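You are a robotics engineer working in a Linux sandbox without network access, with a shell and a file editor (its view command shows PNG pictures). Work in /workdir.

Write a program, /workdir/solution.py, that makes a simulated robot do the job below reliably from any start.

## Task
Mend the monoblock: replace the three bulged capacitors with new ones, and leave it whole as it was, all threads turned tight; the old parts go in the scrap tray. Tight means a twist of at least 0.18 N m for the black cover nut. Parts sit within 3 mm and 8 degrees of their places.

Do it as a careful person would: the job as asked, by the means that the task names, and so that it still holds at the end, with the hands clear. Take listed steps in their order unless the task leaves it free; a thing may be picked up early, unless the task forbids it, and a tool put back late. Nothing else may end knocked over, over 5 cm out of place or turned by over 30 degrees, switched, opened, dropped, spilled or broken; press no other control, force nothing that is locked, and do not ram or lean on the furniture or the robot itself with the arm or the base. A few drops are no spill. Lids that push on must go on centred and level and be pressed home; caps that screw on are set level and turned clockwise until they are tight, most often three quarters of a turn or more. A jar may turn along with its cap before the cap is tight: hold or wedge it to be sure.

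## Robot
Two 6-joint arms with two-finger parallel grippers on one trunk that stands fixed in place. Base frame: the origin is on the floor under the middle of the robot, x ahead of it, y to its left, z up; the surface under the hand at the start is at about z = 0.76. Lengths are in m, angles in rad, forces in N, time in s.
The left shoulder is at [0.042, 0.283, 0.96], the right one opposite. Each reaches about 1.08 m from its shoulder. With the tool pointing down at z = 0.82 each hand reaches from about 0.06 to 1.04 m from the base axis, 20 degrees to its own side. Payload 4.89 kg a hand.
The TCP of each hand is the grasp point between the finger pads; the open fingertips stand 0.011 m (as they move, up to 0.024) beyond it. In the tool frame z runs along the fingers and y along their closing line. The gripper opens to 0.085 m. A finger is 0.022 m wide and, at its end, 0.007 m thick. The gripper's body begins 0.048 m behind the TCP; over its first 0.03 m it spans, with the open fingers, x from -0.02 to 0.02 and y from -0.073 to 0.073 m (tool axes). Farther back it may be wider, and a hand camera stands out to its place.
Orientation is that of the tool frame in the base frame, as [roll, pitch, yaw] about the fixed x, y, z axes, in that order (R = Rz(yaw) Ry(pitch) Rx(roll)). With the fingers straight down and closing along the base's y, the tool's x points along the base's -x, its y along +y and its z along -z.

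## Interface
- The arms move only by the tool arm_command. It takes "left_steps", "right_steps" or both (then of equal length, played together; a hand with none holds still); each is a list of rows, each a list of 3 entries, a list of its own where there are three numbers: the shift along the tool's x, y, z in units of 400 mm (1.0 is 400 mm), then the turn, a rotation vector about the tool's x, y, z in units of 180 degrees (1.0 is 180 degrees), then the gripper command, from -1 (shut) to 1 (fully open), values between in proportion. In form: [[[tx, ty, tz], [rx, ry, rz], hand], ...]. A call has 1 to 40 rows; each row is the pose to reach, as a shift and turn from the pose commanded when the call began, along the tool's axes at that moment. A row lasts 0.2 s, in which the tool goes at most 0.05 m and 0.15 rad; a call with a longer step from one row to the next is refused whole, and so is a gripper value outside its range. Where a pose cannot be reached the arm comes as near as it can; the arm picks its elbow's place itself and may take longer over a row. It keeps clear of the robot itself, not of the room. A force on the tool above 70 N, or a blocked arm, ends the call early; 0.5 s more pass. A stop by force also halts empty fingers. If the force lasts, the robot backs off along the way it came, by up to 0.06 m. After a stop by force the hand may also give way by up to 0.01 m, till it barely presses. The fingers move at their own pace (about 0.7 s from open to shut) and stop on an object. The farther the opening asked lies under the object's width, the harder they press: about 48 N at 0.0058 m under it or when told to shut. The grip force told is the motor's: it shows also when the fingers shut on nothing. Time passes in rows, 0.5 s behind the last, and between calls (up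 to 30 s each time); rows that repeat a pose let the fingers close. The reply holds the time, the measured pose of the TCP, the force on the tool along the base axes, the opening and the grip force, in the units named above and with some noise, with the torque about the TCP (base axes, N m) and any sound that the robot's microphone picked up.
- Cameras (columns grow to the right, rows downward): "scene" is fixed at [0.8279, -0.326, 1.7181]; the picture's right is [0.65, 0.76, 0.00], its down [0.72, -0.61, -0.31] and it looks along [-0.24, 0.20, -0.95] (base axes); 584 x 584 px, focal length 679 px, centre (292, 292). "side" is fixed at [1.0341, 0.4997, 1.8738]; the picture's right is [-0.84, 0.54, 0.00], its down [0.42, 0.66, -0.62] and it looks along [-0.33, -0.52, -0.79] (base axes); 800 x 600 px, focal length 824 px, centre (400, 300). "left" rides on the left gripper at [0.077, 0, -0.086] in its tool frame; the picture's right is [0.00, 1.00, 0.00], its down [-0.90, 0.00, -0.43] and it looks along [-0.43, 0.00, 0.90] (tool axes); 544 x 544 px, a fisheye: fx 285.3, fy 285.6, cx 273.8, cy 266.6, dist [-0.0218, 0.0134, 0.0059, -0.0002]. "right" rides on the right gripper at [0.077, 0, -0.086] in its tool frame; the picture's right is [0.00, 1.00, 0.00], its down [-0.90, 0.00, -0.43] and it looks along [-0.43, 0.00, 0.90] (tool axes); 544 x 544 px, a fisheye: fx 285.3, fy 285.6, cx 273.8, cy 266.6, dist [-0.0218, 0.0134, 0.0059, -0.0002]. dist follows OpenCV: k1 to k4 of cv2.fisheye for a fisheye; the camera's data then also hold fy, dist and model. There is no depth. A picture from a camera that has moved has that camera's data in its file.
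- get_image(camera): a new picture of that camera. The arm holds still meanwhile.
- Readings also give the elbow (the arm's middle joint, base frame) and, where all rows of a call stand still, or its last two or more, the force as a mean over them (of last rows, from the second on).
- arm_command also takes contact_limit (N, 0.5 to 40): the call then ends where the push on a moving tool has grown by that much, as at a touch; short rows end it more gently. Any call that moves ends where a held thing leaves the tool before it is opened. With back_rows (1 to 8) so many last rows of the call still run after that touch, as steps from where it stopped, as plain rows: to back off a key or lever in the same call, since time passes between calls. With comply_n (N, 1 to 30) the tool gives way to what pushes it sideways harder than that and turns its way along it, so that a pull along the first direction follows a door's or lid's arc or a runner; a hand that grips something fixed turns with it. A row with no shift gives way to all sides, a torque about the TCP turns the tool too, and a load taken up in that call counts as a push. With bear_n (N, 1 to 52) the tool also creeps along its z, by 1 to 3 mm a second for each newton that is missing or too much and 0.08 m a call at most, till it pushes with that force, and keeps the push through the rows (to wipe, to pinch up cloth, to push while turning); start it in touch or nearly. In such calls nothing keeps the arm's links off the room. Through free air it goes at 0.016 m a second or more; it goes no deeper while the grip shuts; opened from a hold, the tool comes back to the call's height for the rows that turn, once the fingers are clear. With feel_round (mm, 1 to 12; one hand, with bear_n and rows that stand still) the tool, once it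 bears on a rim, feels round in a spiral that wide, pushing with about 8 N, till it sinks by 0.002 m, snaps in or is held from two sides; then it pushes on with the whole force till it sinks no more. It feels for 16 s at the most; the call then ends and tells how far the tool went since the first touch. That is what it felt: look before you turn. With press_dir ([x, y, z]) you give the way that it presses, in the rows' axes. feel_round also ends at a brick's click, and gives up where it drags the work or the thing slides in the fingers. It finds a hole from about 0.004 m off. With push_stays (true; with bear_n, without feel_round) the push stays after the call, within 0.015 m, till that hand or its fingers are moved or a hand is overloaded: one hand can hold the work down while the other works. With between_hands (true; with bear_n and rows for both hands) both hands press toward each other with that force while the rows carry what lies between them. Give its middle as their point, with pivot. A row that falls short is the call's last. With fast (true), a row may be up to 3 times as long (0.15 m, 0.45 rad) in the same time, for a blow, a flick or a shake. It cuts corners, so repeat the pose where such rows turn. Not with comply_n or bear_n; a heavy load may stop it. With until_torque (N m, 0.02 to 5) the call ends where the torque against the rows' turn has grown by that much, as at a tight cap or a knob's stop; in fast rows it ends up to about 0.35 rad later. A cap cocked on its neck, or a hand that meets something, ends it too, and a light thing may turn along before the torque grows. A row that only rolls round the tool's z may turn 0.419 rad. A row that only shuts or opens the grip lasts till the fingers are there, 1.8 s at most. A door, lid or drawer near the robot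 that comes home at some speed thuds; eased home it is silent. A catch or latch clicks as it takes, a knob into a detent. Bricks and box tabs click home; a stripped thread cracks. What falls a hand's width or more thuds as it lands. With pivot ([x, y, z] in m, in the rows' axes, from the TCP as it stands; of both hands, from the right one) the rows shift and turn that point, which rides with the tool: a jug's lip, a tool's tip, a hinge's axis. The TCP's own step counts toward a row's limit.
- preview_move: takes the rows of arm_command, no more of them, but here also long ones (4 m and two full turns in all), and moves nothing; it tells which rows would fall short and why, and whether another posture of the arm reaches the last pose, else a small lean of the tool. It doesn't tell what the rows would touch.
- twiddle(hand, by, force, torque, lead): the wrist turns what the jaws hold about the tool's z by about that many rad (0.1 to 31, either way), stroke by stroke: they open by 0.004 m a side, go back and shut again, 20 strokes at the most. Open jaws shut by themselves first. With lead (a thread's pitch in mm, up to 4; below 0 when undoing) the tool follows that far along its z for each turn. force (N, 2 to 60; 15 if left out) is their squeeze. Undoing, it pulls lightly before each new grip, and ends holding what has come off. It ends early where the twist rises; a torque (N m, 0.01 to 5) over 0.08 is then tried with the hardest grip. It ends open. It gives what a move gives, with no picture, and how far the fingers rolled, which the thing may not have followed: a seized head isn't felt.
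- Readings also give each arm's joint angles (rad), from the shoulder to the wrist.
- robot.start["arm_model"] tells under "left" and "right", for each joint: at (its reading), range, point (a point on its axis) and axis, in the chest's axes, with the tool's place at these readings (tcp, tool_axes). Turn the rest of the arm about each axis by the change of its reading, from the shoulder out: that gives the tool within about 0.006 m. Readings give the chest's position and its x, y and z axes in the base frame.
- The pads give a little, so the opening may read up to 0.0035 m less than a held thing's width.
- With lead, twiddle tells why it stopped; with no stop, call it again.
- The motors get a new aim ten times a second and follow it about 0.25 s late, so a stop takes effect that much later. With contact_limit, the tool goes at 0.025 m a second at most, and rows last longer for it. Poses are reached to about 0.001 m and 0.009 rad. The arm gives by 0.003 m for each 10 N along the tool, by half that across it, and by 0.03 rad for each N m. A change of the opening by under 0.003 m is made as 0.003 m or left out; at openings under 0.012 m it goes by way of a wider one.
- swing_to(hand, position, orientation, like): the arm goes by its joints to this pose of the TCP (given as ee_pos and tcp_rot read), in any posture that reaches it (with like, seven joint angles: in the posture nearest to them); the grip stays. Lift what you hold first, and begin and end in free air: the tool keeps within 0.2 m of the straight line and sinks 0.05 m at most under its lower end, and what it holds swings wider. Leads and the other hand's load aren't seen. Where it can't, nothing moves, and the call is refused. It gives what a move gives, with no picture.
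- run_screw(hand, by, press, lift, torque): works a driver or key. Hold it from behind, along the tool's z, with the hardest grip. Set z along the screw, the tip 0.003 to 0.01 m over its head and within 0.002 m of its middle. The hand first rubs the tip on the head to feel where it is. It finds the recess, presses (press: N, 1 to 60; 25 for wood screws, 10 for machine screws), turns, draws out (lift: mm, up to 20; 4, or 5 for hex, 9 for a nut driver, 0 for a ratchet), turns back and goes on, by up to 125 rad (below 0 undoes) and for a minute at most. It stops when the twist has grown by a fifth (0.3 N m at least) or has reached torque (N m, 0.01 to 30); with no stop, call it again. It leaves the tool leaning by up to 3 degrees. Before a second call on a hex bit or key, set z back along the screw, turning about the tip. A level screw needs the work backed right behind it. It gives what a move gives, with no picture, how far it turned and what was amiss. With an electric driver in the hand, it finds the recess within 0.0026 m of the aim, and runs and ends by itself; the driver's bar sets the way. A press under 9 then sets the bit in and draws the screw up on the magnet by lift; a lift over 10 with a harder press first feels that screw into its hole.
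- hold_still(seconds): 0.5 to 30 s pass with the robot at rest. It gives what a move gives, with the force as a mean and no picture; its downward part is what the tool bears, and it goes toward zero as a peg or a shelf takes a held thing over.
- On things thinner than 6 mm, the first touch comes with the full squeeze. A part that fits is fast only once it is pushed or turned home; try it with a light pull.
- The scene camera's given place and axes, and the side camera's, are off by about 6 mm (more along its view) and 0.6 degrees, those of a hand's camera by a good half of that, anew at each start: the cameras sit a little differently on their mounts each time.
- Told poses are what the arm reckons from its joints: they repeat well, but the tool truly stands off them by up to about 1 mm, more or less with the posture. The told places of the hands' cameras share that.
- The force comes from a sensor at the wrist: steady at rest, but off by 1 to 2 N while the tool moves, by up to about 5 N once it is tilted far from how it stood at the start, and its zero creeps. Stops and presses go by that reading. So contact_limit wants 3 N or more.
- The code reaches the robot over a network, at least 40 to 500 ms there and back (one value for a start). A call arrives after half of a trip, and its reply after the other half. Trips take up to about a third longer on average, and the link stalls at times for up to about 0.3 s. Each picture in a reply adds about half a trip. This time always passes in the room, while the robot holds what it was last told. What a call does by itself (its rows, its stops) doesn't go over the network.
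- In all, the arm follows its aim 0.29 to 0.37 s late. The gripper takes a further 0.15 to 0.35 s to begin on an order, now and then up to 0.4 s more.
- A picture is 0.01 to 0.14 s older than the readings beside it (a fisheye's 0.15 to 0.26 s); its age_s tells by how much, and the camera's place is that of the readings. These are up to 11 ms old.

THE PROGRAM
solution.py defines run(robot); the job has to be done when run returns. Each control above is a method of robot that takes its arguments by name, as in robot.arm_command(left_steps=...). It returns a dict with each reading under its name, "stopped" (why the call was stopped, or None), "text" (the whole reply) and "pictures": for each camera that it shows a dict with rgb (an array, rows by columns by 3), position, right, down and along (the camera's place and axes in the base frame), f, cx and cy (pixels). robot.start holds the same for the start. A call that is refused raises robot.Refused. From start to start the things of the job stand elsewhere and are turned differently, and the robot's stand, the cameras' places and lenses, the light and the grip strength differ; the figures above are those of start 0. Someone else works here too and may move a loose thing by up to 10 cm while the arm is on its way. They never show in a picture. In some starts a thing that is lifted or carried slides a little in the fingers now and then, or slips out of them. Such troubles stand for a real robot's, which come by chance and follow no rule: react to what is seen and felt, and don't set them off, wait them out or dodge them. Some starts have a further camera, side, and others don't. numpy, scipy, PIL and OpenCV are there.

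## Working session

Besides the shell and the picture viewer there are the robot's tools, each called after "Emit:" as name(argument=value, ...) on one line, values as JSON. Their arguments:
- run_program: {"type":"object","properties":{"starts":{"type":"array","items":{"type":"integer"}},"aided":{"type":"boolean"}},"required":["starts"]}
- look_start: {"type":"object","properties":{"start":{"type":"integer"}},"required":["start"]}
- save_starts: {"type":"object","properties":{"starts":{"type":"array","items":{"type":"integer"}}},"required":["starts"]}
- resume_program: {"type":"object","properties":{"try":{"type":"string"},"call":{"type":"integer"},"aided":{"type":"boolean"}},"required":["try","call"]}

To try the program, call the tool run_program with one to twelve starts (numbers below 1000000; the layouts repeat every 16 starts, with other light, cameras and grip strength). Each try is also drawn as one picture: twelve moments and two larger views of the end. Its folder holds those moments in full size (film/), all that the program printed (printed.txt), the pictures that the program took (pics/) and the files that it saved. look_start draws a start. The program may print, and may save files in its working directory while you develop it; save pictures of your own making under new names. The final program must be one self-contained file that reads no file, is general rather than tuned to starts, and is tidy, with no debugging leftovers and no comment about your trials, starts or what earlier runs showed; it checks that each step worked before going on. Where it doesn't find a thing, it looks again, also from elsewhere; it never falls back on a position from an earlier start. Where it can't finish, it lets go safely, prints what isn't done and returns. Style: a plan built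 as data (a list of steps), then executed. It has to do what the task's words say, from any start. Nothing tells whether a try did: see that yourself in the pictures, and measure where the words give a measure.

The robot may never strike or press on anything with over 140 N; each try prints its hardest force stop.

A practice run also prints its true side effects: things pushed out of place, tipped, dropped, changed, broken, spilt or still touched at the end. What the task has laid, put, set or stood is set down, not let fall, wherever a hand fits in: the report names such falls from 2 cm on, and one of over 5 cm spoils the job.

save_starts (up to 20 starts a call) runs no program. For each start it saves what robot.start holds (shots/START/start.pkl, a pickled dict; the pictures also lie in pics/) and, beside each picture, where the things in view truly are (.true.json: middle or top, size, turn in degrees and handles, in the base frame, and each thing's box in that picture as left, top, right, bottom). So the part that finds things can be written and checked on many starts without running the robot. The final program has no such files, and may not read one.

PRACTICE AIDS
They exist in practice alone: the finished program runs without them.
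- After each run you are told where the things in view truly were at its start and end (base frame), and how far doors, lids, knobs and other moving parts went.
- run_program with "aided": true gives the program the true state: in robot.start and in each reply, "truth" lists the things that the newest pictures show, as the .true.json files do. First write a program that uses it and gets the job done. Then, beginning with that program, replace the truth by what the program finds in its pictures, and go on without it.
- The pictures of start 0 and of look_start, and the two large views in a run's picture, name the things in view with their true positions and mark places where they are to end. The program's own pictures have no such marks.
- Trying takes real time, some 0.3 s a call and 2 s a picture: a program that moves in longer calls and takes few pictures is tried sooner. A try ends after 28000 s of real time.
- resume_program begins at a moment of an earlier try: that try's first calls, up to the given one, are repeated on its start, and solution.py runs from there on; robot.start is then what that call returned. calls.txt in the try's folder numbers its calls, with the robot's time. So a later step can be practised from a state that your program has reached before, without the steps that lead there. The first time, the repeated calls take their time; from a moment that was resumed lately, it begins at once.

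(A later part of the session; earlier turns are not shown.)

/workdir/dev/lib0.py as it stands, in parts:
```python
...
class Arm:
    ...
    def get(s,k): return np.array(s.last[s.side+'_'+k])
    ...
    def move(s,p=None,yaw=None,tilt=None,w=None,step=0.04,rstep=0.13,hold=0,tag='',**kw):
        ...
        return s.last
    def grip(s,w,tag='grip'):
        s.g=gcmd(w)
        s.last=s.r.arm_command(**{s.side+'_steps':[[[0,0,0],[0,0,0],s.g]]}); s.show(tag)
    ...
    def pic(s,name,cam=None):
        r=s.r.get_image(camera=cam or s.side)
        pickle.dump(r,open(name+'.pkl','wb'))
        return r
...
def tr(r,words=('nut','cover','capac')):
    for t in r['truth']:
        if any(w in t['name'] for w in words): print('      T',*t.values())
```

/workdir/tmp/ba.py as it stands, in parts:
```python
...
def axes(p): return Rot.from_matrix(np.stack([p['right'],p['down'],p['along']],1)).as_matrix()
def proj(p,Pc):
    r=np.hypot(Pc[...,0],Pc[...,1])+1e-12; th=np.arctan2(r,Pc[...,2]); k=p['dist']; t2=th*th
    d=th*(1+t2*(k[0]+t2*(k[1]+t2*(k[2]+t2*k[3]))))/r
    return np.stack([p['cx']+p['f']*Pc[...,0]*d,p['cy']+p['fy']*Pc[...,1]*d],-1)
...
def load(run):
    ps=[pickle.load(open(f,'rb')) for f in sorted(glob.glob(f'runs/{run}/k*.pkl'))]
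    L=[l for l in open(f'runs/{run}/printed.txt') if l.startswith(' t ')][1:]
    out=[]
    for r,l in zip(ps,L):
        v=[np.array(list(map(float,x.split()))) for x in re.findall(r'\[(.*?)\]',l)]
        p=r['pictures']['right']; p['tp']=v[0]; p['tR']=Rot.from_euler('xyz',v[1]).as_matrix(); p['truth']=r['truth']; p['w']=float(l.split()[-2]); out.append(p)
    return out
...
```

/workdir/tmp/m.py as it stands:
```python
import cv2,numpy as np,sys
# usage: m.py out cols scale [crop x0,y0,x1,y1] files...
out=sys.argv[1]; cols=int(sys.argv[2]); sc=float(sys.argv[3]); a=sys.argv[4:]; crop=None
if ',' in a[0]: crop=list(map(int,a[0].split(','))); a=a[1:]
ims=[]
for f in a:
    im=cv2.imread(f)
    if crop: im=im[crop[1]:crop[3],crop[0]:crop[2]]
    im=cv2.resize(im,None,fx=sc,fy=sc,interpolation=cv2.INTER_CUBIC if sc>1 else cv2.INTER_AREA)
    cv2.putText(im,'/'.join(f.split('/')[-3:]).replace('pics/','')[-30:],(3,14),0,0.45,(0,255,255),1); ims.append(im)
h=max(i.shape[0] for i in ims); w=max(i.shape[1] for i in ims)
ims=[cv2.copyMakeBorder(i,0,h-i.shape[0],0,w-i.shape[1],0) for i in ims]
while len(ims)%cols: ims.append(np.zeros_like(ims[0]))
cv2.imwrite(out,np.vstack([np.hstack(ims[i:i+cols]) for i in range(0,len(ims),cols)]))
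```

View /workdir/tmp/a.jpg

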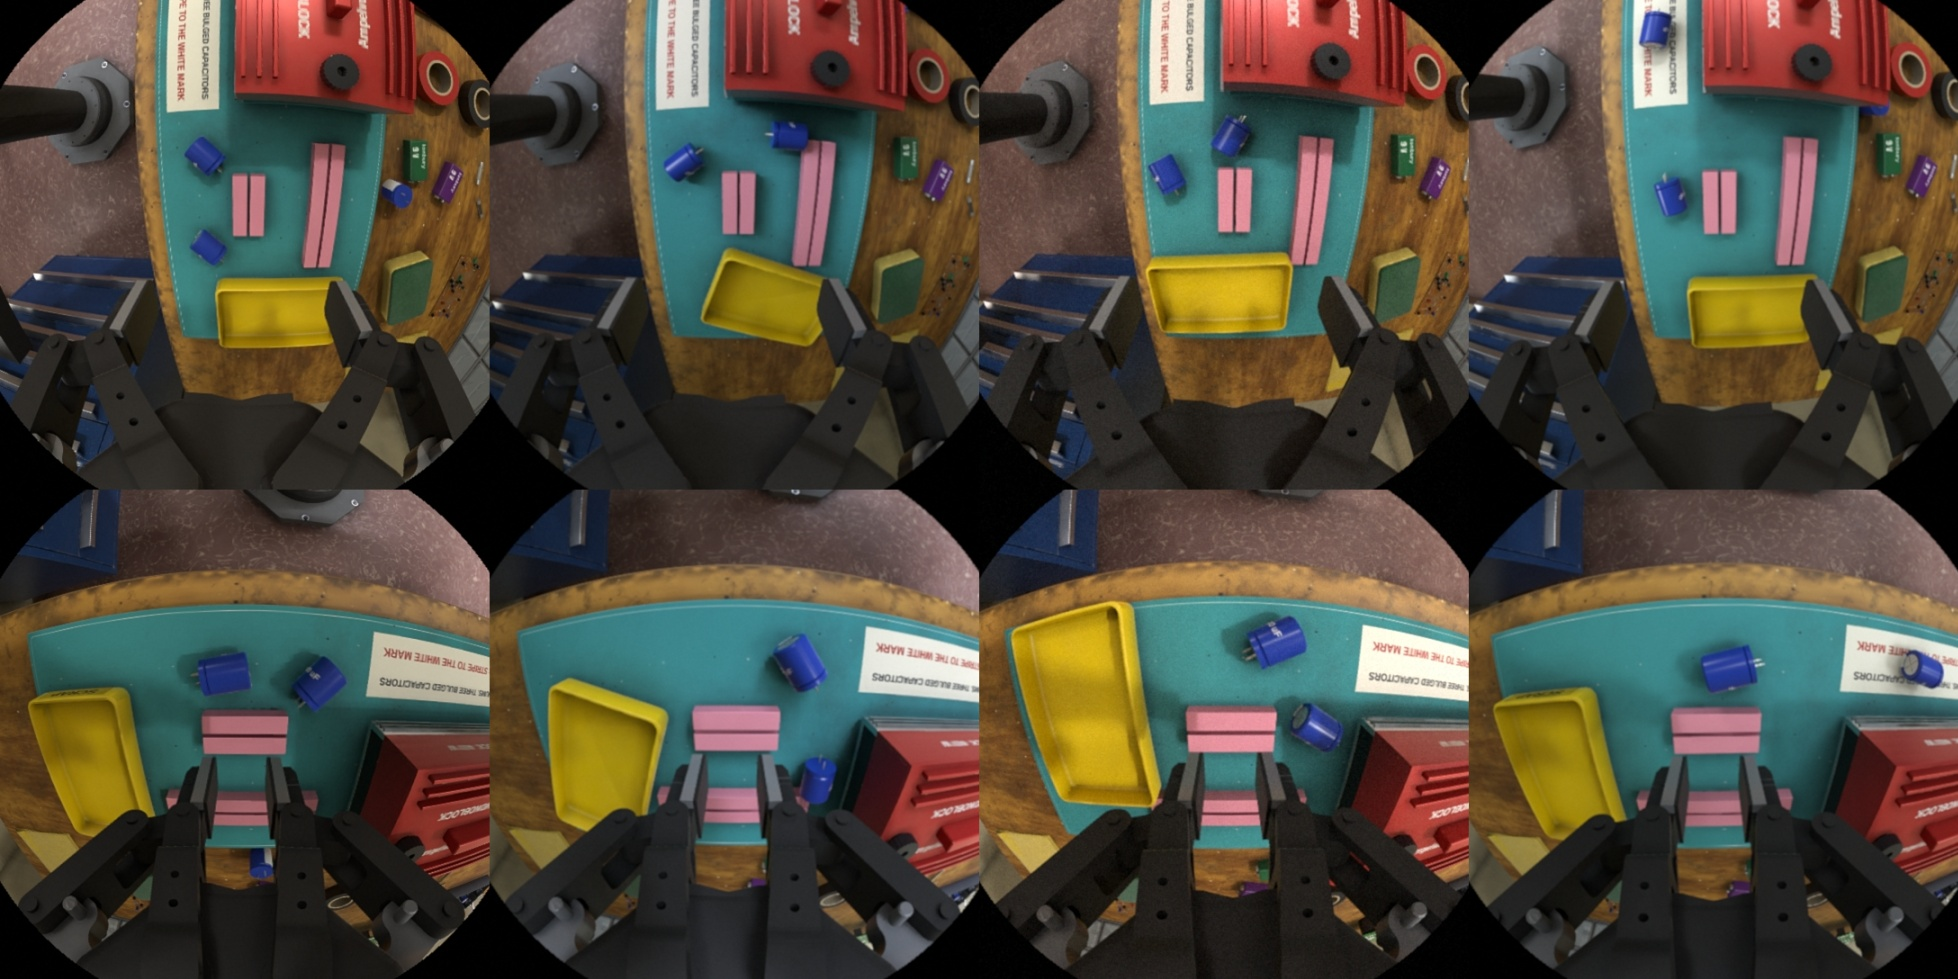

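```bash
cd /workdir; cat > tmp/ba2.py <<'E'
import sys; sys.path.insert(0,'tmp')
from ba import *
def hand_mask(p):
    v,u=np.mgrid[:544,:544]
    m=(np.hypot(u-272,v-272)<315)
    m&=~((v>300)&(np.abs(u-272)>0)&(v>300+0*u))
    return m
def feats(p,z=0.768,res=0.0008,half=0.26):
    c=p['position']; n=int(2*half/res)
    c0=c[:2]+p['along'][:2]*0.08
    g=(np.arange(n)-n/2)*res
    X,Y=np.meshgrid(c0[0]+g,c0[1]+g,indexing='ij')
    P=np.stack([X,Y,np.full_like(X,z)],-1)
    uv=proj(p,(P-c)@axes(p)).astype(np.float32)
    im=cv2.remap(cv2.cvtColor(p['rgb'],cv2.COLOR_RGB2GRAY),uv[...,0],uv[...,1],cv2.INTER_CUBIC)
    m=cv2.remap(hand_mask(p).astype(np.uint8),uv[...,0],uv[...,1],cv2.INTER_NEAREST)
    k,d=cv2.SIFT_create(1500,contrastThreshold=0.015).detectAndCompute(im,m)
    q=np.array([x.pt for x in k])
    W=np.stack([c0[0]+(q[:,1]-n/2)*res,c0[1]+(q[:,0]-n/2)*res,np.full(len(q),z)],-1)
    r=(W-c)@axes(p); r/=np.linalg.norm(r,axis=1)[:,None]
    return W,r,d,np.array([x.angle for x in k]),np.array([x.size for x in k])
def match(A,B):
    m=cv2.BFMatcher().knnMatch(A[2],B[2],k=2)
    m=np.array([(a.queryIdx,a.trainIdx) for a,b in m if a.distance<0.8*b.distance])
    da=(A[3][m[:,0]]-B[3][m[:,1]]+180)%360-180
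    ok=(np.linalg.norm(A[0][m[:,0]]-B[0][m[:,1]],axis=1)<0.03)&(np.abs(da)<20)&(A[4][m[:,0]]<12)
    return m[ok]
def solve(ps,F,M,idx,prior=True):
    pairs=[(i,j) for (i,j) in M if i in idx and j in idx]
    def res(x):
        dR=Rot.from_rotvec(x[3:6]).as_matrix(); out=[]
        for i,j in pairs:
            m=M[i,j]
            ci=ps[i]['position']+ps[i]['A']@x[:3]; cj=ps[j]['position']+ps[j]['A']@x[:3]
            a=F[i][1][m[:,0]]@(ps[i]['A']@dR).T; b=F[j][1][m[:,1]]@(ps[j]['A']@dR).T
            t=(cj-ci); t/=np.linalg.norm(t)
            na=np.cross(t,a); nb=np.cross(t,b)
            out.append((na*b).sum(1)/np.sqrt((na**2).sum(1)+(nb**2).sum(1))*285)
        out.append(x[:3]/0.003*0.3); out.append(x[3:]/0.006*0.3)
        return np.concatenate(out)
    s=least_squares(res,np.zeros(6),loss='soft_l1',f_scale=0.5,x_scale=1e-3)
    s=least_squares(res,s.x,loss='cauchy',f_scale=0.3,x_scale=1e-3)
    cov=np.linalg.inv(s.jac.T@s.jac)*0.3**2
    return s.x,np.median(np.abs(s.fun)),len(s.fun),np.sqrt(np.diag(cov))
if __name__=='__main__':
  X={}
  for run in ['009_start0','009_start2','009_start7','009_start11']:
    ps=load(run); t=time.time()
    for p in ps: p['A']=axes(p)
    F=[feats(p) for p in ps]
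    M={(i,j):match(F[i],F[j]) for i in range(len(ps)) for j in range(i)}
    print(run,time.time()-t,[len(f[0]) for f in F],[len(M[j,0]) for j in range(1,11)])
    for idx in [range(11),[0,1,2,3],[0,1,2,3,4,5,6],[0,1,2,7,8],[1,2,7,9],[1,2,5,8,9]]:
        x,med,n,sd=solve(ps,F,M,idx)
        T=ps[0]['tR'].T@ps[0]['A']
        print(list(idx),T@x[:3]*1000,np.degrees(T@x[3:]),round(med,3),n,sd[:3]*1000)
        if len(idx)==11: X[run]=x
  pickle.dump(X,open('tmp/X.pkl','wb'))
E
python3 tmp/ba2.py
```

```text
009_start0 1.4859085083007812 [1311, 1168, 1043, 968, 719, 916, 832, 561, 1098, 792, 1054] [92, 50, 35, 21, 66, 87, 57, 77, 9, 110]
[0, 1, 2, 3, 4, 5, 6, 7, 8, 9, 10] [ 0.52  2.1  -1.1 ] [-0.23  0.27 -0.3 ] 0.153 2728 [0.05 0.06 0.06]
[0, 1, 2, 3] [-0.05  3.09  0.11] [-0.12  0.36 -0.05] 0.126 302 [0.5  2.96 2.99]
[0, 1, 2, 3, 4, 5, 6] [ 0.46  2.17 55.82] [-0.17  0.24 -0.44] 0.146 1032 [ 0.09  6.66 13.99]
[0, 1, 2, 7, 8] [-0.56  2.4  -0.29] [-0.18  0.33 -0.27] 0.096 572 [0.14 0.18 0.26]
[1, 2, 7, 9] [ 0.39  1.68 -1.47] [-0.29  0.27 -0.48] 0.16 202 [0.3  0.49 0.48]
[1, 2, 5, 8, 9] [ 0.18  2.08 -0.63] [-0.26  0.2  -0.25] 0.131 665 [0.1  0.16 0.25]
009_start2 1.0476746559143066 [914, 765, 626, 642, 442, 829, 659, 484, 731, 405, 1117] [86, 69, 43, 27, 74, 97, 52, 76, 18, 127]
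[0, 1, 2, 3, 4, 5, 6, 7, 8, 9, 10] [-1.48  2.15  1.32] [ 0.08 -0.09 -0.08] 0.198 2716 [0.06 0.08 0.06]
[0, 1, 2, 3] [59.11  4.23 27.98] [ 0.11 -0.07 -0.01] 0.154 313 [ 1.38 36.58  3.01]
[0, 1, 2, 3, 4, 5, 6] [-1.31  2.49 25.69] [ 0.1  -0.18  0.13] 0.157 1087 [0.1  4.21 8.79]
[0, 1, 2, 7, 8] [-1.19  2.06  0.61] [ 0.11 -0.06 -0.25] 0.144 574 [0.13 0.2  0.27]
[1, 2, 7, 9] [-1.38  1.57  1.31] [ 0.01 -0.18 -0.17] 0.184 176 [0.29 0.52 0.54]
[1, 2, 5, 8, 9] [-1.48  1.73  1.49] [ 0.09 -0.2  -0.28] 0.147 630 [0.12 0.16 0.25]
009_start7 1.3978097438812256 [1281, 1198, 1067, 1055, 802, 1044, 950, 858, 1024, 818, 1146] [86, 45, 33, 33, 83, 109, 44, 74, 14, 89]
[0, 1, 2, 3, 4, 5, 6, 7, 8, 9, 10] [-5.14 -1.73  4.81] [0.16 0.07 0.08] 0.205 2461 [0.06 0.08 0.07]
[0, 1, 2, 3] [ 0.47 -1.86  0.04] [0.18 0.13 0.02] 0.175 275 [0.53 3.03 3.01]
[0, 1, 2, 3, 4, 5, 6] [-5.09 -1.55 -1.42] [0.17 0.02 0.2 ] 0.188 1046 [0.1  1.54 3.23]
[0, 1, 2, 7, 8] [-4.9  -1.68  4.19] [ 0.2   0.08 -0.04] 0.14 484 [0.16 0.22 0.28]
[1, 2, 7, 9] [-4.5  -1.86  3.52] [0.13 0.12 0.01] 0.201 154 [0.35 0.54 0.63]
[1, 2, 5, 8, 9] [-4.39 -1.73  4.82] [ 0.15 -0.07  0.01] 0.159 603 [0.13 0.18 0.23]
009_start11 1.1442415714263916 [1080, 959, 814, 693, 718, 847, 651, 485, 983, 606, 1115] [67, 67, 42, 27, 59, 68, 28, 62, 18, 87]
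[0, 1, 2, 3, 4, 5, 6, 7, 8, 9, 10] [-2.22  1.04  4.83] [-0.36 -0.28  0.52] 0.194 2470 [0.05 0.08 0.07]
[0, 1, 2, 3] [-0.41  0.77 -0.38] [-0.29 -0.17 -0.02] 0.141 284 [0.58 3.1  3.  ]
[0, 1, 2, 3, 4, 5, 6] [ -2.66   1.47 -61.56] [-0.3  -0.23  0.73] 0.163 953 [0.09 4.37 9.1 ]
[0, 1, 2, 7, 8] [-1.82  1.2   4.51] [-0.32 -0.31  0.44] 0.143 482 [0.12 0.22 0.33]
[1, 2, 7, 9] [-2.31  1.39  4.9 ] [-0.33 -0.28  0.6 ] 0.164 158 [0.28 0.46 0.54]
[1, 2, 5, 8, 9] [-1.59  0.95  4.69] [-0.4  -0.36  0.51] 0.168 757 [0.09 0.17 0.31]
```

```bash
cd /workdir; python3 - <<'E'
s=open('dev/lib0.py').read()
s=s.replace("""        pickle.dump(r,open""","""        r['read']={k:v for k,v in s.last.items() if k not in('pictures','truth')}
        pickle.dump(r,open""")
s=s.replace("""    def grip(s,w""","""    def fine(s,p,yaw=None,tilt=None,**k):
        p=np.array(p,float); s.move(p,yaw,tilt,hold=1,tag='  fine',**k)
        for i in range(2):
            e=p-s.get('ee_pos')
            if np.linalg.norm(e[:2])<0.00025: break
            s.move(s.p+e,hold=1,tag='  corr')
    def grip(s,w""")
open('dev/lib0.py','w').write(s)
E
cat dev/lib0.py > solution.py; cat >> solution.py <<'E'
def run(robot):
    R=Arm(robot,'right'); L=Arm(robot,'left')
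    H=np.pi/2
    R.move([0.76,-0.01,0.90],H,0,w=0.03)
    R.fine([0.76,-0.01,0.857])
    R.grip(0.0); p0=R.get('ee_pos')
    for d in [(0,0),(0.0008,0),(-0.0008,0),(0.0016,0),(-0.0016,0),(0,0.0016),(0.0025,0)]:
        R.move(R.p+[0,0,0.013],tag='up')
        R.fine(p0+[d[0],d[1],0.013])
        R.move(R.p-[0,0,0.014],step=0.003,contact_limit=4,tag='BAR %s'%(d,))
        print('   depth left',(R.get('ee_pos')-p0)*1000)
    R.move([0.76,-0.01,0.90]); tr(R.pic('d1'),['bar','bulg','chassis'])
    R.move([0.615,-0.01,0.90])
    R.move([0.615,-0.01,0.815])
    R.move([0.615,-0.01,0.79],step=0.004,contact_limit=4)
    R.grip(0.03)
    R.move([0.615,-0.01,0.90])
    R.move([0.76,-0.052,0.89],w=0.04)
    L.move([0.70,0.10,0.95],-0.26,-0.44,w=0.0)
    L.move([0.715,0.02,0.86])
    L.move([0.715,0.02,0.825]); L.pic('e0'); L.pic('e1','side'); R.pic('e2')
    L.move([0.715,0.02,0.80],step=0.003,contact_limit=5)
    L.move(bear_n=30,push_stays=True,press_dir=list(L.R.T@[0,0,-1.0]),hold=4,tag='press')
    R.fine([0.76,-0.052,0.83]); R.pic('e3'); R.pic('e4','scene')
    R.grip(0.0); p0=R.get('ee_pos')
    for z in [0.002,0.004,0.006,0.008,0.011,0.016]:
        R.move(p0+[0,0,z],hold=1,tag='pull'); print('      left',R.last['left_force'],R.last['left_ee_pos'])
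    tr(R.pic('e5'),['bulg','chassis'])
    L.move(L.p+[0,0,0.06]); L.move([0.6,0.3,1.0],0,0)
    for d in [(0,0,0),(0.0008,0,0),(-0.0008,0,0),(0.0016,0,0),(-0.0016,0,0),(0,0.0016,0),(0,-0.0016,0),(0.0025,0,0),(0,0,0.14),(0,0,-0.28)]:
        R.fine(p0+[d[0],d[1],0.011],H+d[2])
        R.move(R.p-[0,0,0.013],step=0.002,contact_limit=4,tag='CAP %s'%(d,))
        print('   depth left',(R.get('ee_pos')-p0)*1000)
        R.move(R.p+[0,0,0.009],tag='up')
    R.fine(p0+[0,0,0.011],H)
    for z in [0.006,0.004,0.002,0,-0.002,-0.004,-0.006,-0.008]:
        R.move(p0+[0,0,z],hold=1,tag='push')
    tr(R.pic('e6'),['bulg','chassis'])
E
```

```text
(no output)
```

Emit:
resume_program(try="runs/007_start0", call=77, aided=true)

```text
start 0: the program ran to its end; ended at 626 s after 125 calls; force stops 0; side effects: ca old2 is still touched; picture: runs/010_start0/film.png
truly, at the start (base frame, m): finned cover middle [0.738, -0.01, 0.835], turned -90.0 degrees; new capacitor middle [0.645, -0.253, 0.784], turned 47.0 degrees; new capacitor middle [0.845, -0.19, 0.778], turned -49.0 degrees; new capacitor middle [0.646, -0.162, 0.784], turned 46.0 degrees; black cover nut middle [0.738, 0.073, 0.855], turned -90.0 degrees; black cover nut middle [0.738, -0.093, 0.855], turned -90.0 degrees; scrap tray top [0.723, -0.342, 0.776], turned -90.0 degrees; scrap tray middle [0.723, -0.342, 0.784], turned -90.0 degrees; monoblock chassis middle [0.738, -0.007, 0.813], turned -90.0 degrees; teal job board middle [0.708, -0.03, 0.772], turned -90.0 degrees; cross screwdriver middle [0.94, 0.19, 0.775], turned -6.0 degrees; flat screwdriver middle [0.95, 0.135, 0.775], turned 5.0 degrees; sponge middle [0.9, -0.32, 0.776]; steel parts dish middle [0.92, 0.37, 0.781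], turned -90.0 degrees; pliers middle [0.94, 0.042, 0.768], turned -10.0 degrees; insulating tape middle [0.89, -0.05, 0.769], turned -90.0 degrees
truly, at the end (base frame, m): clamp bar middle [0.615, -0.01, 0.78], turned -90.0 degrees; finned cover middle [0.701, 0.204, 0.805], turned -90.0 degrees; new capacitor middle [0.645, -0.253, 0.785], turned 47.0 degrees; new capacitor middle [0.845, -0.19, 0.778], turned -49.0 degrees; new capacitor middle [0.646, -0.161, 0.785], turned 46.0 degrees; black cover nut middle [0.72, -0.25, 0.779], turned -91.0 degrees; black cover nut middle [0.721, -0.19, 0.779], turned -88.0 degrees; bulged capacitor middle [0.76, 0.032, 0.806], turned -90.0 degrees; bulged capacitor middle [0.761, -0.01, 0.806], turned -90.0 degrees; bulged capacitor middle [0.761, -0.052, 0.806], turned -90.0 degrees; scrap tray top [0.723, -0.342, 0.776], turned -90.0 degrees; monoblock chassis middle [0.739, -0.007, 0.813], turned -90.0 degrees; teal job board middle [0.708, -0.03, 0.772], turned -90.0 degrees; insulating tape middle [0.89, -0.05, 0.769], turned -90.0 degrees; block battery middle [0.87, -0.152, 0.768], turned -80.0 degrees; pliers middle [0.94, 0.042, 0.768], turned -10.0 degrees
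, as far along as the tool got"]
   depth left [0.5 0.5 7.9]
up t 610.0 p [ 0.7589 -0.0514  0.8469] rot [ 3.133  0.    -1.428] F [ 0.8 -0.5 -0.2] T [ 0.07  0.09 -0.01] w 0.0248 48.4
  fine t 611.6 p [ 0.7588 -0.0523  0.8411] rot [ 3.133  0.    -1.841] F [ 0.6 -0.1  0.2] T [0.01 0.06 0.  ] w 0.0248 48.0
  corr t 612.7 p [ 0.7607 -0.0518  0.8411] rot [ 3.133  0.    -1.841] F [-0.4  0.1 -0.3] T [-0.03 -0.08  0.  ] w 0.0248 47.5
  corr t 613.8 p [ 0.7594 -0.0518  0.8407] rot [ 3.133  0.    -1.841] F [ 0.3 -0.2  0.1] T [0.01 0.01 0.  ] w 0.0248 47.1
CAP (0, 0, -0.28) t 615.4 p [ 0.7599 -0.052   0.837 ] rot [ 3.135  0.    -1.841] F [ 0.9 -0.4  1. ] T [0.03 0.01 0.  ] w 0.0248 47.8
     ["stopped in row 5 (right hand): the force on the tool changed by as much as was asked; the commanded pose now lies on the row's line, as far along as the tool got"]
   depth left [-0.2 -0.2  6.9]
up t 616.2 p [ 0.7597 -0.0518  0.8455] rot [-3.142 -0.005 -1.841] F [ 0.3 -0.4 -0.2] T [0.04 0.03 0.  ] w 0.0248 47.7
  fine t 617.7 p [ 0.7599 -0.0517  0.8412] rot [-3.14   0.    -1.573] F [ 0.   0.  -0.2] T [ 0.   -0.03  0.01] w 0.0248 48.0
push t 618.8 p [ 0.7606 -0.0517  0.8371] rot [-3.136  0.    -1.573] F [2.5 0.2 2.2] T [-0.01 -0.13  0.02] w 0.0248 47.3
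push t 619.9 p [ 0.7606 -0.0514  0.8358] rot [-3.135 -0.002 -1.573] F [ 2.1 -1.2  4.4] T [-0.03 -0.11  0.02] w 0.0248 47.1
push t 621.0 p [ 0.7605 -0.0514  0.8354] rot [-3.133  0.    -1.573] F [ 3.8 -0.2  7.2] T [ 0.04 -0.14  0.04] w 0.0248 47.6
push t 622.1 p [ 0.7603 -0.0515  0.8352] rot [-3.131  0.    -1.573] F [ 3.4 -0.4  9.1] T [ 0.04 -0.16  0.04] w 0.0248 47.5
push t 623.1 p [ 0.7607 -0.0512  0.8348] rot [-3.135 -0.004 -1.572] F [ 0.2 -2.2 12.4] T [-0.06 -0.07  0.02] w 0.0248 48.2
push t 624.2 p [ 0.7603 -0.0514  0.8338] rot [-3.131  0.    -1.572] F [ 1.5 -0.8 15. ] T [ 0.   -0.12  0.03] w 0.0248 47.9
push t 625.3 p [ 0.7603 -0.0516  0.8334] rot [-3.131  0.    -1.572] F [ 1.1 -1.1 17.9] T [-0.04 -0.1   0.03] w 0.0248 47.6
push t 626.4 p [ 0.7607 -0.0515  0.8301] rot [-3.134  0.002 -1.571] F [ 0.5  0.2 14.4] T [ 0.01 -0.03  0.04] w 0.0248 47.6
     ['heard: snap']
      T bulged capacitor [0.76, 0.032, 0.806] [0.025, 0.025, 0.037] -90.0 0 [0.787, 0.824]
      T bulged capacitor [0.761, -0.01, 0.806] [0.025, 0.025, 0.037] -90.0 0 [0.787, 0.824]
      T bulged capacitor [0.761, -0.052, 0.806] [0.025, 0.025, 0.037] -90.0 0 [0.787, 0.824]
      T monoblock chassis [0.739, -0.007, 0.813] [0.207, 0.13, 0.083] -90.0 0 [0.772, 0.855]
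```

```bash
cd /workdir; R=$(ls -d runs/*|tail -1); grep -v -e '^up' -e '^  fine' -e '^  corr' $R/printed.txt | sed 's/; the commanded pose.*//; s/rot \[[^]]*\]//' | cut -c1-200; tail -1 $R/calls.txt; ls $R/pics | grep png | tr '\n' ' '
```

```text
 t 484.4 p [ 0.7597 -0.0087  0.8998]  F [-0.1 -0.1  0.4] T [ 0.02 -0.02  0.01] w 0.0295 0.1
grip t 488.2 p [ 0.7599 -0.0101  0.857 ]  F [ 0.7 -0.4  0.7] T [0.06 0.05 0.02] w 0.0081 47.8
BAR (0, 0) t 494.0 p [ 0.7594 -0.0098  0.857 ]  F [0.3 0.1 2.2] T [-0.01 -0.02  0.04] w 0.0081 47.7
   depth left [-0.5  0.3  0. ]
BAR (0.0008, 0) t 499.8 p [ 0.7609 -0.0102  0.8569]  F [ 0.  -0.4  1. ] T [0.08 0.06 0.04] w 0.0081 48.0
   depth left [ 1.  -0.1 -0.1]
BAR (-0.0008, 0) t 505.6 p [ 0.7599 -0.0106  0.8569]  F [-0.5 -1.3  3.5] T [ 0.09 -0.05  0.01] w 0.0081 47.8
   depth left [ 0.  -0.5 -0.1]
BAR (0.0016, 0) t 511.2 p [ 0.7617 -0.0102  0.8645]  F [ 0.5 -0.8  0.4] T [0.11 0.06 0.01] w 0.0081 47.9
     ["stopped in row 4 (right hand): the force on the tool changed by as much as was asked
   depth left [ 1.8 -0.1  7.5]
BAR (-0.0016, 0) t 514.8 p [ 0.759  -0.0101  0.8567]  F [ 0.8 -0.9  2.5] T [0.19 0.07 0.03] w 0.0081 48.1
   depth left [-0.9  0.  -0.3]
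BAR (0, 0.0016) t 520.4 p [ 0.76   -0.0087  0.8645]  F [-0.1 -0.8  0.3] T [0.03 0.02 0.04] w 0.0081 48.0
     ["stopped in row 4 (right hand): the force on the tool changed by as much as was asked
   depth left [0.1 1.4 7.5]
BAR (0.0025, 0) t 526.1 p [ 0.762  -0.0099  0.8652]  F [ 0.2 -0.5  0.2] T [ 0.03  0.06 -0.02] w 0.0081 47.5
     ["stopped in row 5 (right hand): the force on the tool changed by as much as was asked
   depth left [2.1 0.2 8.2]
 t 527.0 p [ 0.7603 -0.0098  0.8998]  F [ 1.3 -0.3 -0.8] T [0.04 0.16 0.  ] w 0.0081 47.8
      T clamp bar [0.76, -0.01, 0.877] [0.152, 0.018, 0.017] -90.0 0 [0.869, 0.886]
      T bulged capacitor [0.76, 0.032, 0.806] [0.025, 0.025, 0.037] -90.0 0 [0.787, 0.824]
      T bulged capacitor [0.76, -0.01, 0.806] [0.025, 0.025, 0.037] -90.0 0 [0.787, 0.824]
      T bulged capacitor [0.76, -0.052, 0.806] [0.025, 0.025, 0.037] -90.0 0 [0.787, 0.824]
      T monoblock chassis [0.738, -0.007, 0.813] [0.207, 0.13, 0.083] -90.0 0 [0.772, 0.855]
 t 528.5 p [ 0.6151 -0.01    0.8996]  F [ 0.3 -0.6  0.1] T [0.08 0.03 0.  ] w 0.0081 47.6
 t 529.8 p [ 0.6153 -0.01    0.815 ]  F [ 0.4 -0.2  0.1] T [0.04 0.03 0.02] w 0.0081 48.0
 t 531.5 p [ 0.6152 -0.0097  0.8032]  F [ 0.4 -0.6  0.7] T [0.1  0.02 0.  ] w 0.0081 47.9
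     ["stopped in row 5 (right hand): the force on the tool changed by as much as was asked
grip t 533.0 p [ 0.6151 -0.0097  0.8033]  F [ 0.9 -0.3  0.4] T [0.05 0.11 0.01] w 0.0295 0.0
 t 534.2 p [ 0.6151 -0.0107  0.9004]  F [ 0.8  0.1 -0.5] T [-0.02  0.09 -0.01] w 0.0295 0.2
 t 535.7 p [ 0.7608 -0.0527  0.8894]  F [ 0.3 -0.2 -0.3] T [0.02 0.02 0.02] w 0.0397 0.1
 t 538.4 p [0.6997 0.0998 0.9497]  F [-1.   1.6  1.4] T [-0.19 -0.11 -0.06] w 0.0 27.3
 t 539.9 p [0.7144 0.0199 0.8597]  F [-1.1  1.1  0.9] T [-0.13 -0.14 -0.02] w 0.0 28.1
 t 540.8 p [0.7145 0.02   0.8249]  F [-1.   0.6  1.3] T [-0.07 -0.11 -0.01] w 0.0 27.6
 t 542.6 p [0.7145 0.0199 0.8205]  F [-0.8  1.   1.4] T [-0.14 -0.08 -0.04] w 0.0 27.5
     ["stopped in row 5 (left hand): the force on the tool changed by as much as was asked
press t 544.3 p [0.7143 0.0199 0.8205]  F [-5.7  4.4 29.4] T [-0.14  0.06 -0.05] w 0.0 37.8
grip t 549.2 p [ 0.7601 -0.0518  0.8301]  F [ 0.3 -0.6  1.2] T [ 0.    0.06 -0.01] w 0.0248 47.8
pull t 550.2 p [ 0.7602 -0.0518  0.8301]  F [ 0.4  2.3 -3.5] T [0.05 0.08 0.  ] w 0.0248 48.2
      left [-5.7, 4.3, 29.4] [0.7143, 0.0199, 0.8205]
pull t 551.3 p [ 0.7602 -0.0519  0.8301]  F [ 0.9  2.5 -7.6] T [0.16 0.03 0.  ] w 0.0248 48.0
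      left [-6.0, 4.2, 29.6] [0.7143, 0.0198, 0.8205]
pull t 552.4 p [ 0.7602 -0.052   0.8301]  F [  2.    3.2 -11.6] T [ 0.17  0.   -0.01] w 0.0248 48.1
      left [-6.4, 4.2, 30.0] [0.7144, 0.0198, 0.8205]
pull t 553.5 p [ 0.7602 -0.0522  0.8306]  F [  2.7   3.5 -14.9] T [ 0.16 -0.03  0.  ] w 0.0248 47.8
      left [-6.6, 3.9, 30.2] [0.7144, 0.0198, 0.8205]
pull t 554.6 p [ 0.7602 -0.0523  0.8321]  F [  3.3   2.8 -16.6] T [ 0.29 -0.05 -0.01] w 0.0248 47.3
      left [-6.4, 4.7, 30.1] [0.7144, 0.0198, 0.8205]
pull t 555.7 p [ 0.7609 -0.0525  0.8458]  F [ 0.2  0.  -0.4] T [-0.01  0.01  0.01] w 0.0248 47.7
     ['heard: pop']
      left [-5.0, 3.8, 29.2] [0.7144, 0.0198, 0.8205]
      T bulged capacitor [0.76, 0.032, 0.806] [0.025, 0.025, 0.037] -90.0 0 [0.787, 0.824]
      T bulged capacitor [0.76, -0.01, 0.806] [0.025, 0.025, 0.037] -90.0 0 [0.787, 0.824]
      T bulged capacitor [0.761, -0.053, 0.821] [0.025, 0.025, 0.037] -90.0 0 [0.803, 0.84]
      T monoblock chassis [0.738, -0.007, 0.813] [0.207, 0.13, 0.083] -90.0 0 [0.772, 0.855]
 t 556.8 p [0.7152 0.0201 0.8651]  F [-1.2  1.7  0.5] T [-0.23 -0.18 -0.07] w 0.0 26.9
 t 559.3 p [0.6025 0.299  0.9872]  F [-0.3 -0.2 -0.4] T [ 0.06 -0.05  0.01] w 0.0 27.6
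CAP (0, 0, 0) t 565.0 p [ 0.7603 -0.0515  0.8358]  F [ 0.9 -0.4 -0.3] T [0.07 0.11 0.  ] w 0.0248 47.4
     ["stopped in row 5 (right hand): the force on the tool changed by as much as was asked
   depth left [0.2 0.3 5.7]
CAP (0.0008, 0, 0) t 570.8 p [ 0.7603 -0.0519  0.8357]  F [ 0.  -0.4 -0.9] T [0.06 0.05 0.01] w 0.0248 48.0
     ["stopped in row 5 (right hand): the force on the tool changed by as much as was asked
   depth left [ 0.2 -0.1  5.6]
CAP (-0.0008, 0, 0) t 576.6 p [ 0.7599 -0.0521  0.8355]  F [ 0.9 -0.1  0.7] T [0.03 0.04 0.  ] w 0.0248 47.8
     ["stopped in row 6 (right hand): the force on the tool changed by as much as was asked
   depth left [-0.2 -0.3  5.4]
CAP (0.0016, 0, 0) t 582.4 p [ 0.762  -0.0522  0.837 ]  F [ 0.5 -0.1  0.8] T [0.02 0.05 0.  ] w 0.0248 48.1
     ["stopped in row 5 (right hand): the force on the tool changed by as much as was asked
   depth left [ 1.9 -0.4  6.9]
CAP (-0.0016, 0, 0) t 585.9 p [ 0.7586 -0.0517  0.8369]  F [ 0.4 -0.8  0.8] T [0.1  0.08 0.03] w 0.0248 48.0
     ["stopped in row 5 (right hand): the force on the tool changed by as much as was asked
   depth left [-1.5  0.1  6.8]
CAP (0, 0.0016, 0) t 591.6 p [ 0.7607 -0.0507  0.8369]  F [ 0.8 -0.4  1. ] T [0.08 0.08 0.03] w 0.0248 47.8
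     ["stopped in row 5 (right hand): the force on the tool changed by as much as was asked
   depth left [0.6 1.1 6.8]
CAP (0, -0.0016, 0) t 597.6 p [ 0.7612 -0.053   0.8363]  F [ 1.1  0.4 -0.2] T [0.11 0.02 0.  ] w 0.0248 47.7
     ["stopped in row 5 (right hand): the force on the tool changed by as much as was asked
   depth left [ 1.1 -1.2  6.2]
CAP (0.0025, 0, 0) t 603.1 p [ 0.7613 -0.0515  0.8368]  F [-0.3  0.1 -0.8] T [-0.02  0.    0.02] w 0.0248 47.6
     ["stopped in row 4 (right hand): the force on the tool changed by as much as was asked
   depth left [1.2 0.3 6.7]
CAP (0, 0, 0.14) t 609.1 p [ 0.7606 -0.0513  0.838 ]  F [1.  0.1 0.8] T [ 0.02  0.02 -0.13] w 0.0248 47.8
     ["stopped in row 5 (right hand): the force on the tool changed by as much as was asked
   depth left [0.5 0.5 7.9]
CAP (0, 0, -0.28) t 615.4 p [ 0.7599 -0.052   0.837 ]  F [ 0.9 -0.4  1. ] T [0.03 0.01 0.  ] w 0.0248 47.8
     ["stopped in row 5 (right hand): the force on the tool changed by as much as was asked
   depth left [-0.2 -0.2  6.9]
push t 618.8 p [ 0.7606 -0.0517  0.8371]  F [2.5 0.2 2.2] T [-0.01 -0.13  0.02] w 0.0248 47.3
push t 619.9 p [ 0.7606 -0.0514  0.8358]  F [ 2.1 -1.2  4.4] T [-0.03 -0.11  0.02] w 0.0248 47.1
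push t 621.0 p [ 0.7605 -0.0514  0.8354]  F [ 3.8 -0.2  7.2] T [ 0.04 -0.14  0.04] w 0.0248 47.6
push t 622.1 p [ 0.7603 -0.0515  0.8352]  F [ 3.4 -0.4  9.1] T [ 0.04 -0.16  0.04] w 0.0248 47.5
push t 623.1 p [ 0.7607 -0.0512  0.8348]  F [ 0.2 -2.2 12.4] T [-0.06 -0.07  0.02] w 0.0248 48.2
push t 624.2 p [ 0.7603 -0.0514  0.8338]  F [ 1.5 -0.8 15. ] T [ 0.   -0.12  0.03] w 0.0248 47.9
push t 625.3 p [ 0.7603 -0.0516  0.8334]  F [ 1.1 -1.1 17.9] T [-0.04 -0.1   0.03] w 0.0248 47.6
push t 626.4 p [ 0.7607 -0.0515  0.8301]  F [ 0.5  0.2 14.4] T [ 0.01 -0.03  0.04] w 0.0248 47.6
     ['heard: snap']
      T bulged capacitor [0.76, 0.032, 0.806] [0.025, 0.025, 0.037] -90.0 0 [0.787, 0.824]
      T bulged capacitor [0.761, -0.01, 0.806] [0.025, 0.025, 0.037] -90.0 0 [0.787, 0.824]
      T bulged capacitor [0.761, -0.052, 0.806] [0.025, 0.025, 0.037] -90.0 0 [0.787, 0.824]
      T monoblock chassis [0.739, -0.007, 0.813] [0.207, 0.13, 0.083] -90.0 0 [0.772, 0.855]
202 626.4 s get_image
096_scene.png 136_right.png 147_left.png 148_side.png 149_right.png 154_right.png 155_scene.png 163_right.png 225_right.png 
```

```bash
cd /workdir; R=runs/010_start0; grep -e '^up' -e '^  fine' -e '^  corr' -e '^CAP' -e '^BAR' $R/printed.txt | sed 's/ F .*//' | head -64; python3 tmp/m.py tmp/a.jpg 3 1.1 $R/pics/147_left.png $R/pics/154_right.png $R/pics/155_scene.png; python3 tmp/m.py tmp/b.jpg 1 2.2 150,150,650,600 $R/pics/148_side.png
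```

```text
  fine t 485.6 p [ 0.7604 -0.0092  0.8577] rot [ 3.138  0.007 -1.571]
  corr t 486.7 p [ 0.7599 -0.0101  0.8569] rot [ 3.138  0.007 -1.571]
up t 489.1 p [ 0.7599 -0.01    0.8695] rot [ 3.138  0.007 -1.571]
  fine t 490.2 p [ 0.7606 -0.0094  0.8701] rot [ 3.138  0.007 -1.571]
  corr t 491.2 p [ 0.7603 -0.01    0.8702] rot [ 3.138  0.007 -1.571]
  corr t 492.3 p [ 0.7592 -0.0094  0.8701] rot [ 3.138  0.007 -1.571]
BAR (0, 0) t 494.0 p [ 0.7594 -0.0098  0.857 ] rot [ 3.138  0.007 -1.571]
up t 494.9 p [ 0.759  -0.01    0.8693] rot [ 3.138  0.007 -1.571]
  fine t 496.0 p [ 0.7612 -0.0092  0.8699] rot [ 3.138  0.007 -1.571]
  corr t 497.1 p [ 0.7604 -0.0099  0.8701] rot [ 3.138  0.007 -1.571]
  corr t 498.1 p [ 0.7604 -0.0099  0.87  ] rot [ 3.138  0.007 -1.571]
BAR (0.0008, 0) t 499.8 p [ 0.7609 -0.0102  0.8569] rot [ 3.138  0.007 -1.571]
up t 500.7 p [ 0.7608 -0.0101  0.8691] rot [ 3.138  0.007 -1.571]
  fine t 501.8 p [ 0.7595 -0.0092  0.8708] rot [ 3.138  0.007 -1.571]
  corr t 502.9 p [ 0.7588 -0.0099  0.8697] rot [ 3.138  0.007 -1.571]
  corr t 503.9 p [ 0.7596 -0.0105  0.8697] rot [ 3.138  0.007 -1.571]
BAR (-0.0008, 0) t 505.6 p [ 0.7599 -0.0106  0.8569] rot [ 3.138  0.007 -1.571]
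up t 506.5 p [ 0.7597 -0.0107  0.8687] rot [ 3.138  0.007 -1.571]
  fine t 507.6 p [ 0.762  -0.0091  0.8705] rot [ 3.138  0.007 -1.571]
  corr t 508.7 p [ 0.7611 -0.0099  0.8703] rot [ 3.138  0.007 -1.571]
  corr t 509.8 p [ 0.7621 -0.0106  0.8701] rot [ 3.138  0.007 -1.571]
BAR (0.0016, 0) t 511.2 p [ 0.7617 -0.0102  0.8645] rot [ 3.138  0.007 -1.571]
up t 512.1 p [ 0.7618 -0.0104  0.8768] rot [-3.138  0.002 -1.571]
  fine t 513.2 p [ 0.7582 -0.0101  0.87  ] rot [-3.138  0.002 -1.571]
BAR (-0.0016, 0) t 514.8 p [ 0.759  -0.0101  0.8567] rot [-3.138  0.005 -1.571]
up t 515.7 p [ 0.759  -0.0102  0.8691] rot [-3.138  0.002 -1.571]
  fine t 516.8 p [ 0.7604 -0.0088  0.8699] rot [-3.138  0.002 -1.571]
  corr t 517.9 p [ 0.7598 -0.0081  0.8701] rot [-3.138  0.002 -1.571]
  corr t 519.0 p [ 0.7598 -0.0082  0.8701] rot [-3.138  0.002 -1.571]
BAR (0, 0.0016) t 520.4 p [ 0.76   -0.0087  0.8645] rot [-3.138  0.002 -1.569]
up t 521.4 p [ 0.7598 -0.0087  0.8773] rot [ 3.141  0.005 -1.571]
  fine t 522.5 p [ 0.7617 -0.01    0.8691] rot [ 3.14   0.007 -1.571]
  corr t 523.5 p [ 0.7627 -0.0107  0.8703] rot [ 3.14   0.007 -1.571]
  corr t 524.6 p [ 0.7624 -0.0096  0.8702] rot [ 3.14   0.007 -1.571]
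BAR (0.0025, 0) t 526.1 p [ 0.762  -0.0099  0.8652] rot [ 3.138  0.007 -1.571]
  fine t 546.4 p [ 0.7599 -0.0526  0.8298] rot [ 3.138  0.003 -1.571]
  corr t 547.5 p [ 0.76   -0.0519  0.8296] rot [ 3.138  0.003 -1.571]
  fine t 561.3 p [ 0.7609 -0.0521  0.8413] rot [ 3.138  0.003 -1.571]
  corr t 562.4 p [ 0.7595 -0.0523  0.8414] rot [ 3.138  0.003 -1.571]
  corr t 563.4 p [ 0.7599 -0.0516  0.8401] rot [ 3.138  0.003 -1.571]
CAP (0, 0, 0) t 565.0 p [ 0.7603 -0.0515  0.8358] rot [ 3.138  0.005 -1.571]
up t 565.9 p [ 0.7604 -0.0512  0.8452] rot [ 3.138  0.003 -1.571]
  fine t 567.0 p [ 0.7611 -0.052   0.8421] rot [ 3.138  0.003 -1.571]
  corr t 568.1 p [ 0.7604 -0.0513  0.8411] rot [ 3.138  0.003 -1.571]
  corr t 569.1 p [ 0.761  -0.0521  0.8408] rot [ 3.138  0.003 -1.571]
CAP (0.0008, 0, 0) t 570.8 p [ 0.7603 -0.0519  0.8357] rot [ 3.138  0.005 -1.571]
up t 571.7 p [ 0.761  -0.0513  0.8453] rot [-3.135  0.005 -1.571]
  fine t 572.8 p [ 0.7602 -0.052   0.8418] rot [-3.136  0.005 -1.571]
  corr t 573.9 p [ 0.7593 -0.0513  0.8416] rot [-3.138  0.005 -1.571]
  corr t 575.0 p [ 0.7586 -0.0521  0.8407] rot [-3.138  0.005 -1.571]
CAP (-0.0008, 0, 0) t 576.6 p [ 0.7599 -0.0521  0.8355] rot [-3.136  0.005 -1.571]
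up t 577.5 p [ 0.7585 -0.052   0.8449] rot [ 3.135  0.005 -1.571]
  fine t 578.6 p [ 0.7611 -0.0517  0.842 ] rot [ 3.138  0.004 -1.571]
  corr t 579.7 p [ 0.7613 -0.0516  0.8409] rot [ 3.138  0.004 -1.571]
  corr t 580.8 p [ 0.762  -0.0524  0.8407] rot [ 3.138  0.004 -1.571]
CAP (0.0016, 0, 0) t 582.4 p [ 0.762  -0.0522  0.837 ] rot [ 3.138  0.004 -1.571]
up t 583.2 p [ 0.7622 -0.0521  0.8461] rot [ 3.138  0.005 -1.571]
  fine t 584.3 p [ 0.7584 -0.0516  0.8409] rot [ 3.138  0.004 -1.571]
CAP (-0.0016, 0, 0) t 585.9 p [ 0.7586 -0.0517  0.8369] rot [ 3.138  0.004 -1.571]
up t 586.8 p [ 0.7585 -0.0516  0.8452] rot [-3.133  0.005 -1.571]
  fine t 587.9 p [ 0.7598 -0.05    0.841 ] rot [-3.133  0.005 -1.571]
  corr t 589.0 p [ 0.7598 -0.05    0.8409] rot [-3.133  0.005 -1.571]
  corr t 590.0 p [ 0.7607 -0.0506  0.841 ] rot [-3.133  0.005 -1.571]
CAP (0, 0.0016, 0) t 591.6 p [ 0.7607 -0.0507  0.8369] rot [-3.133  0.005 -1.571]
```

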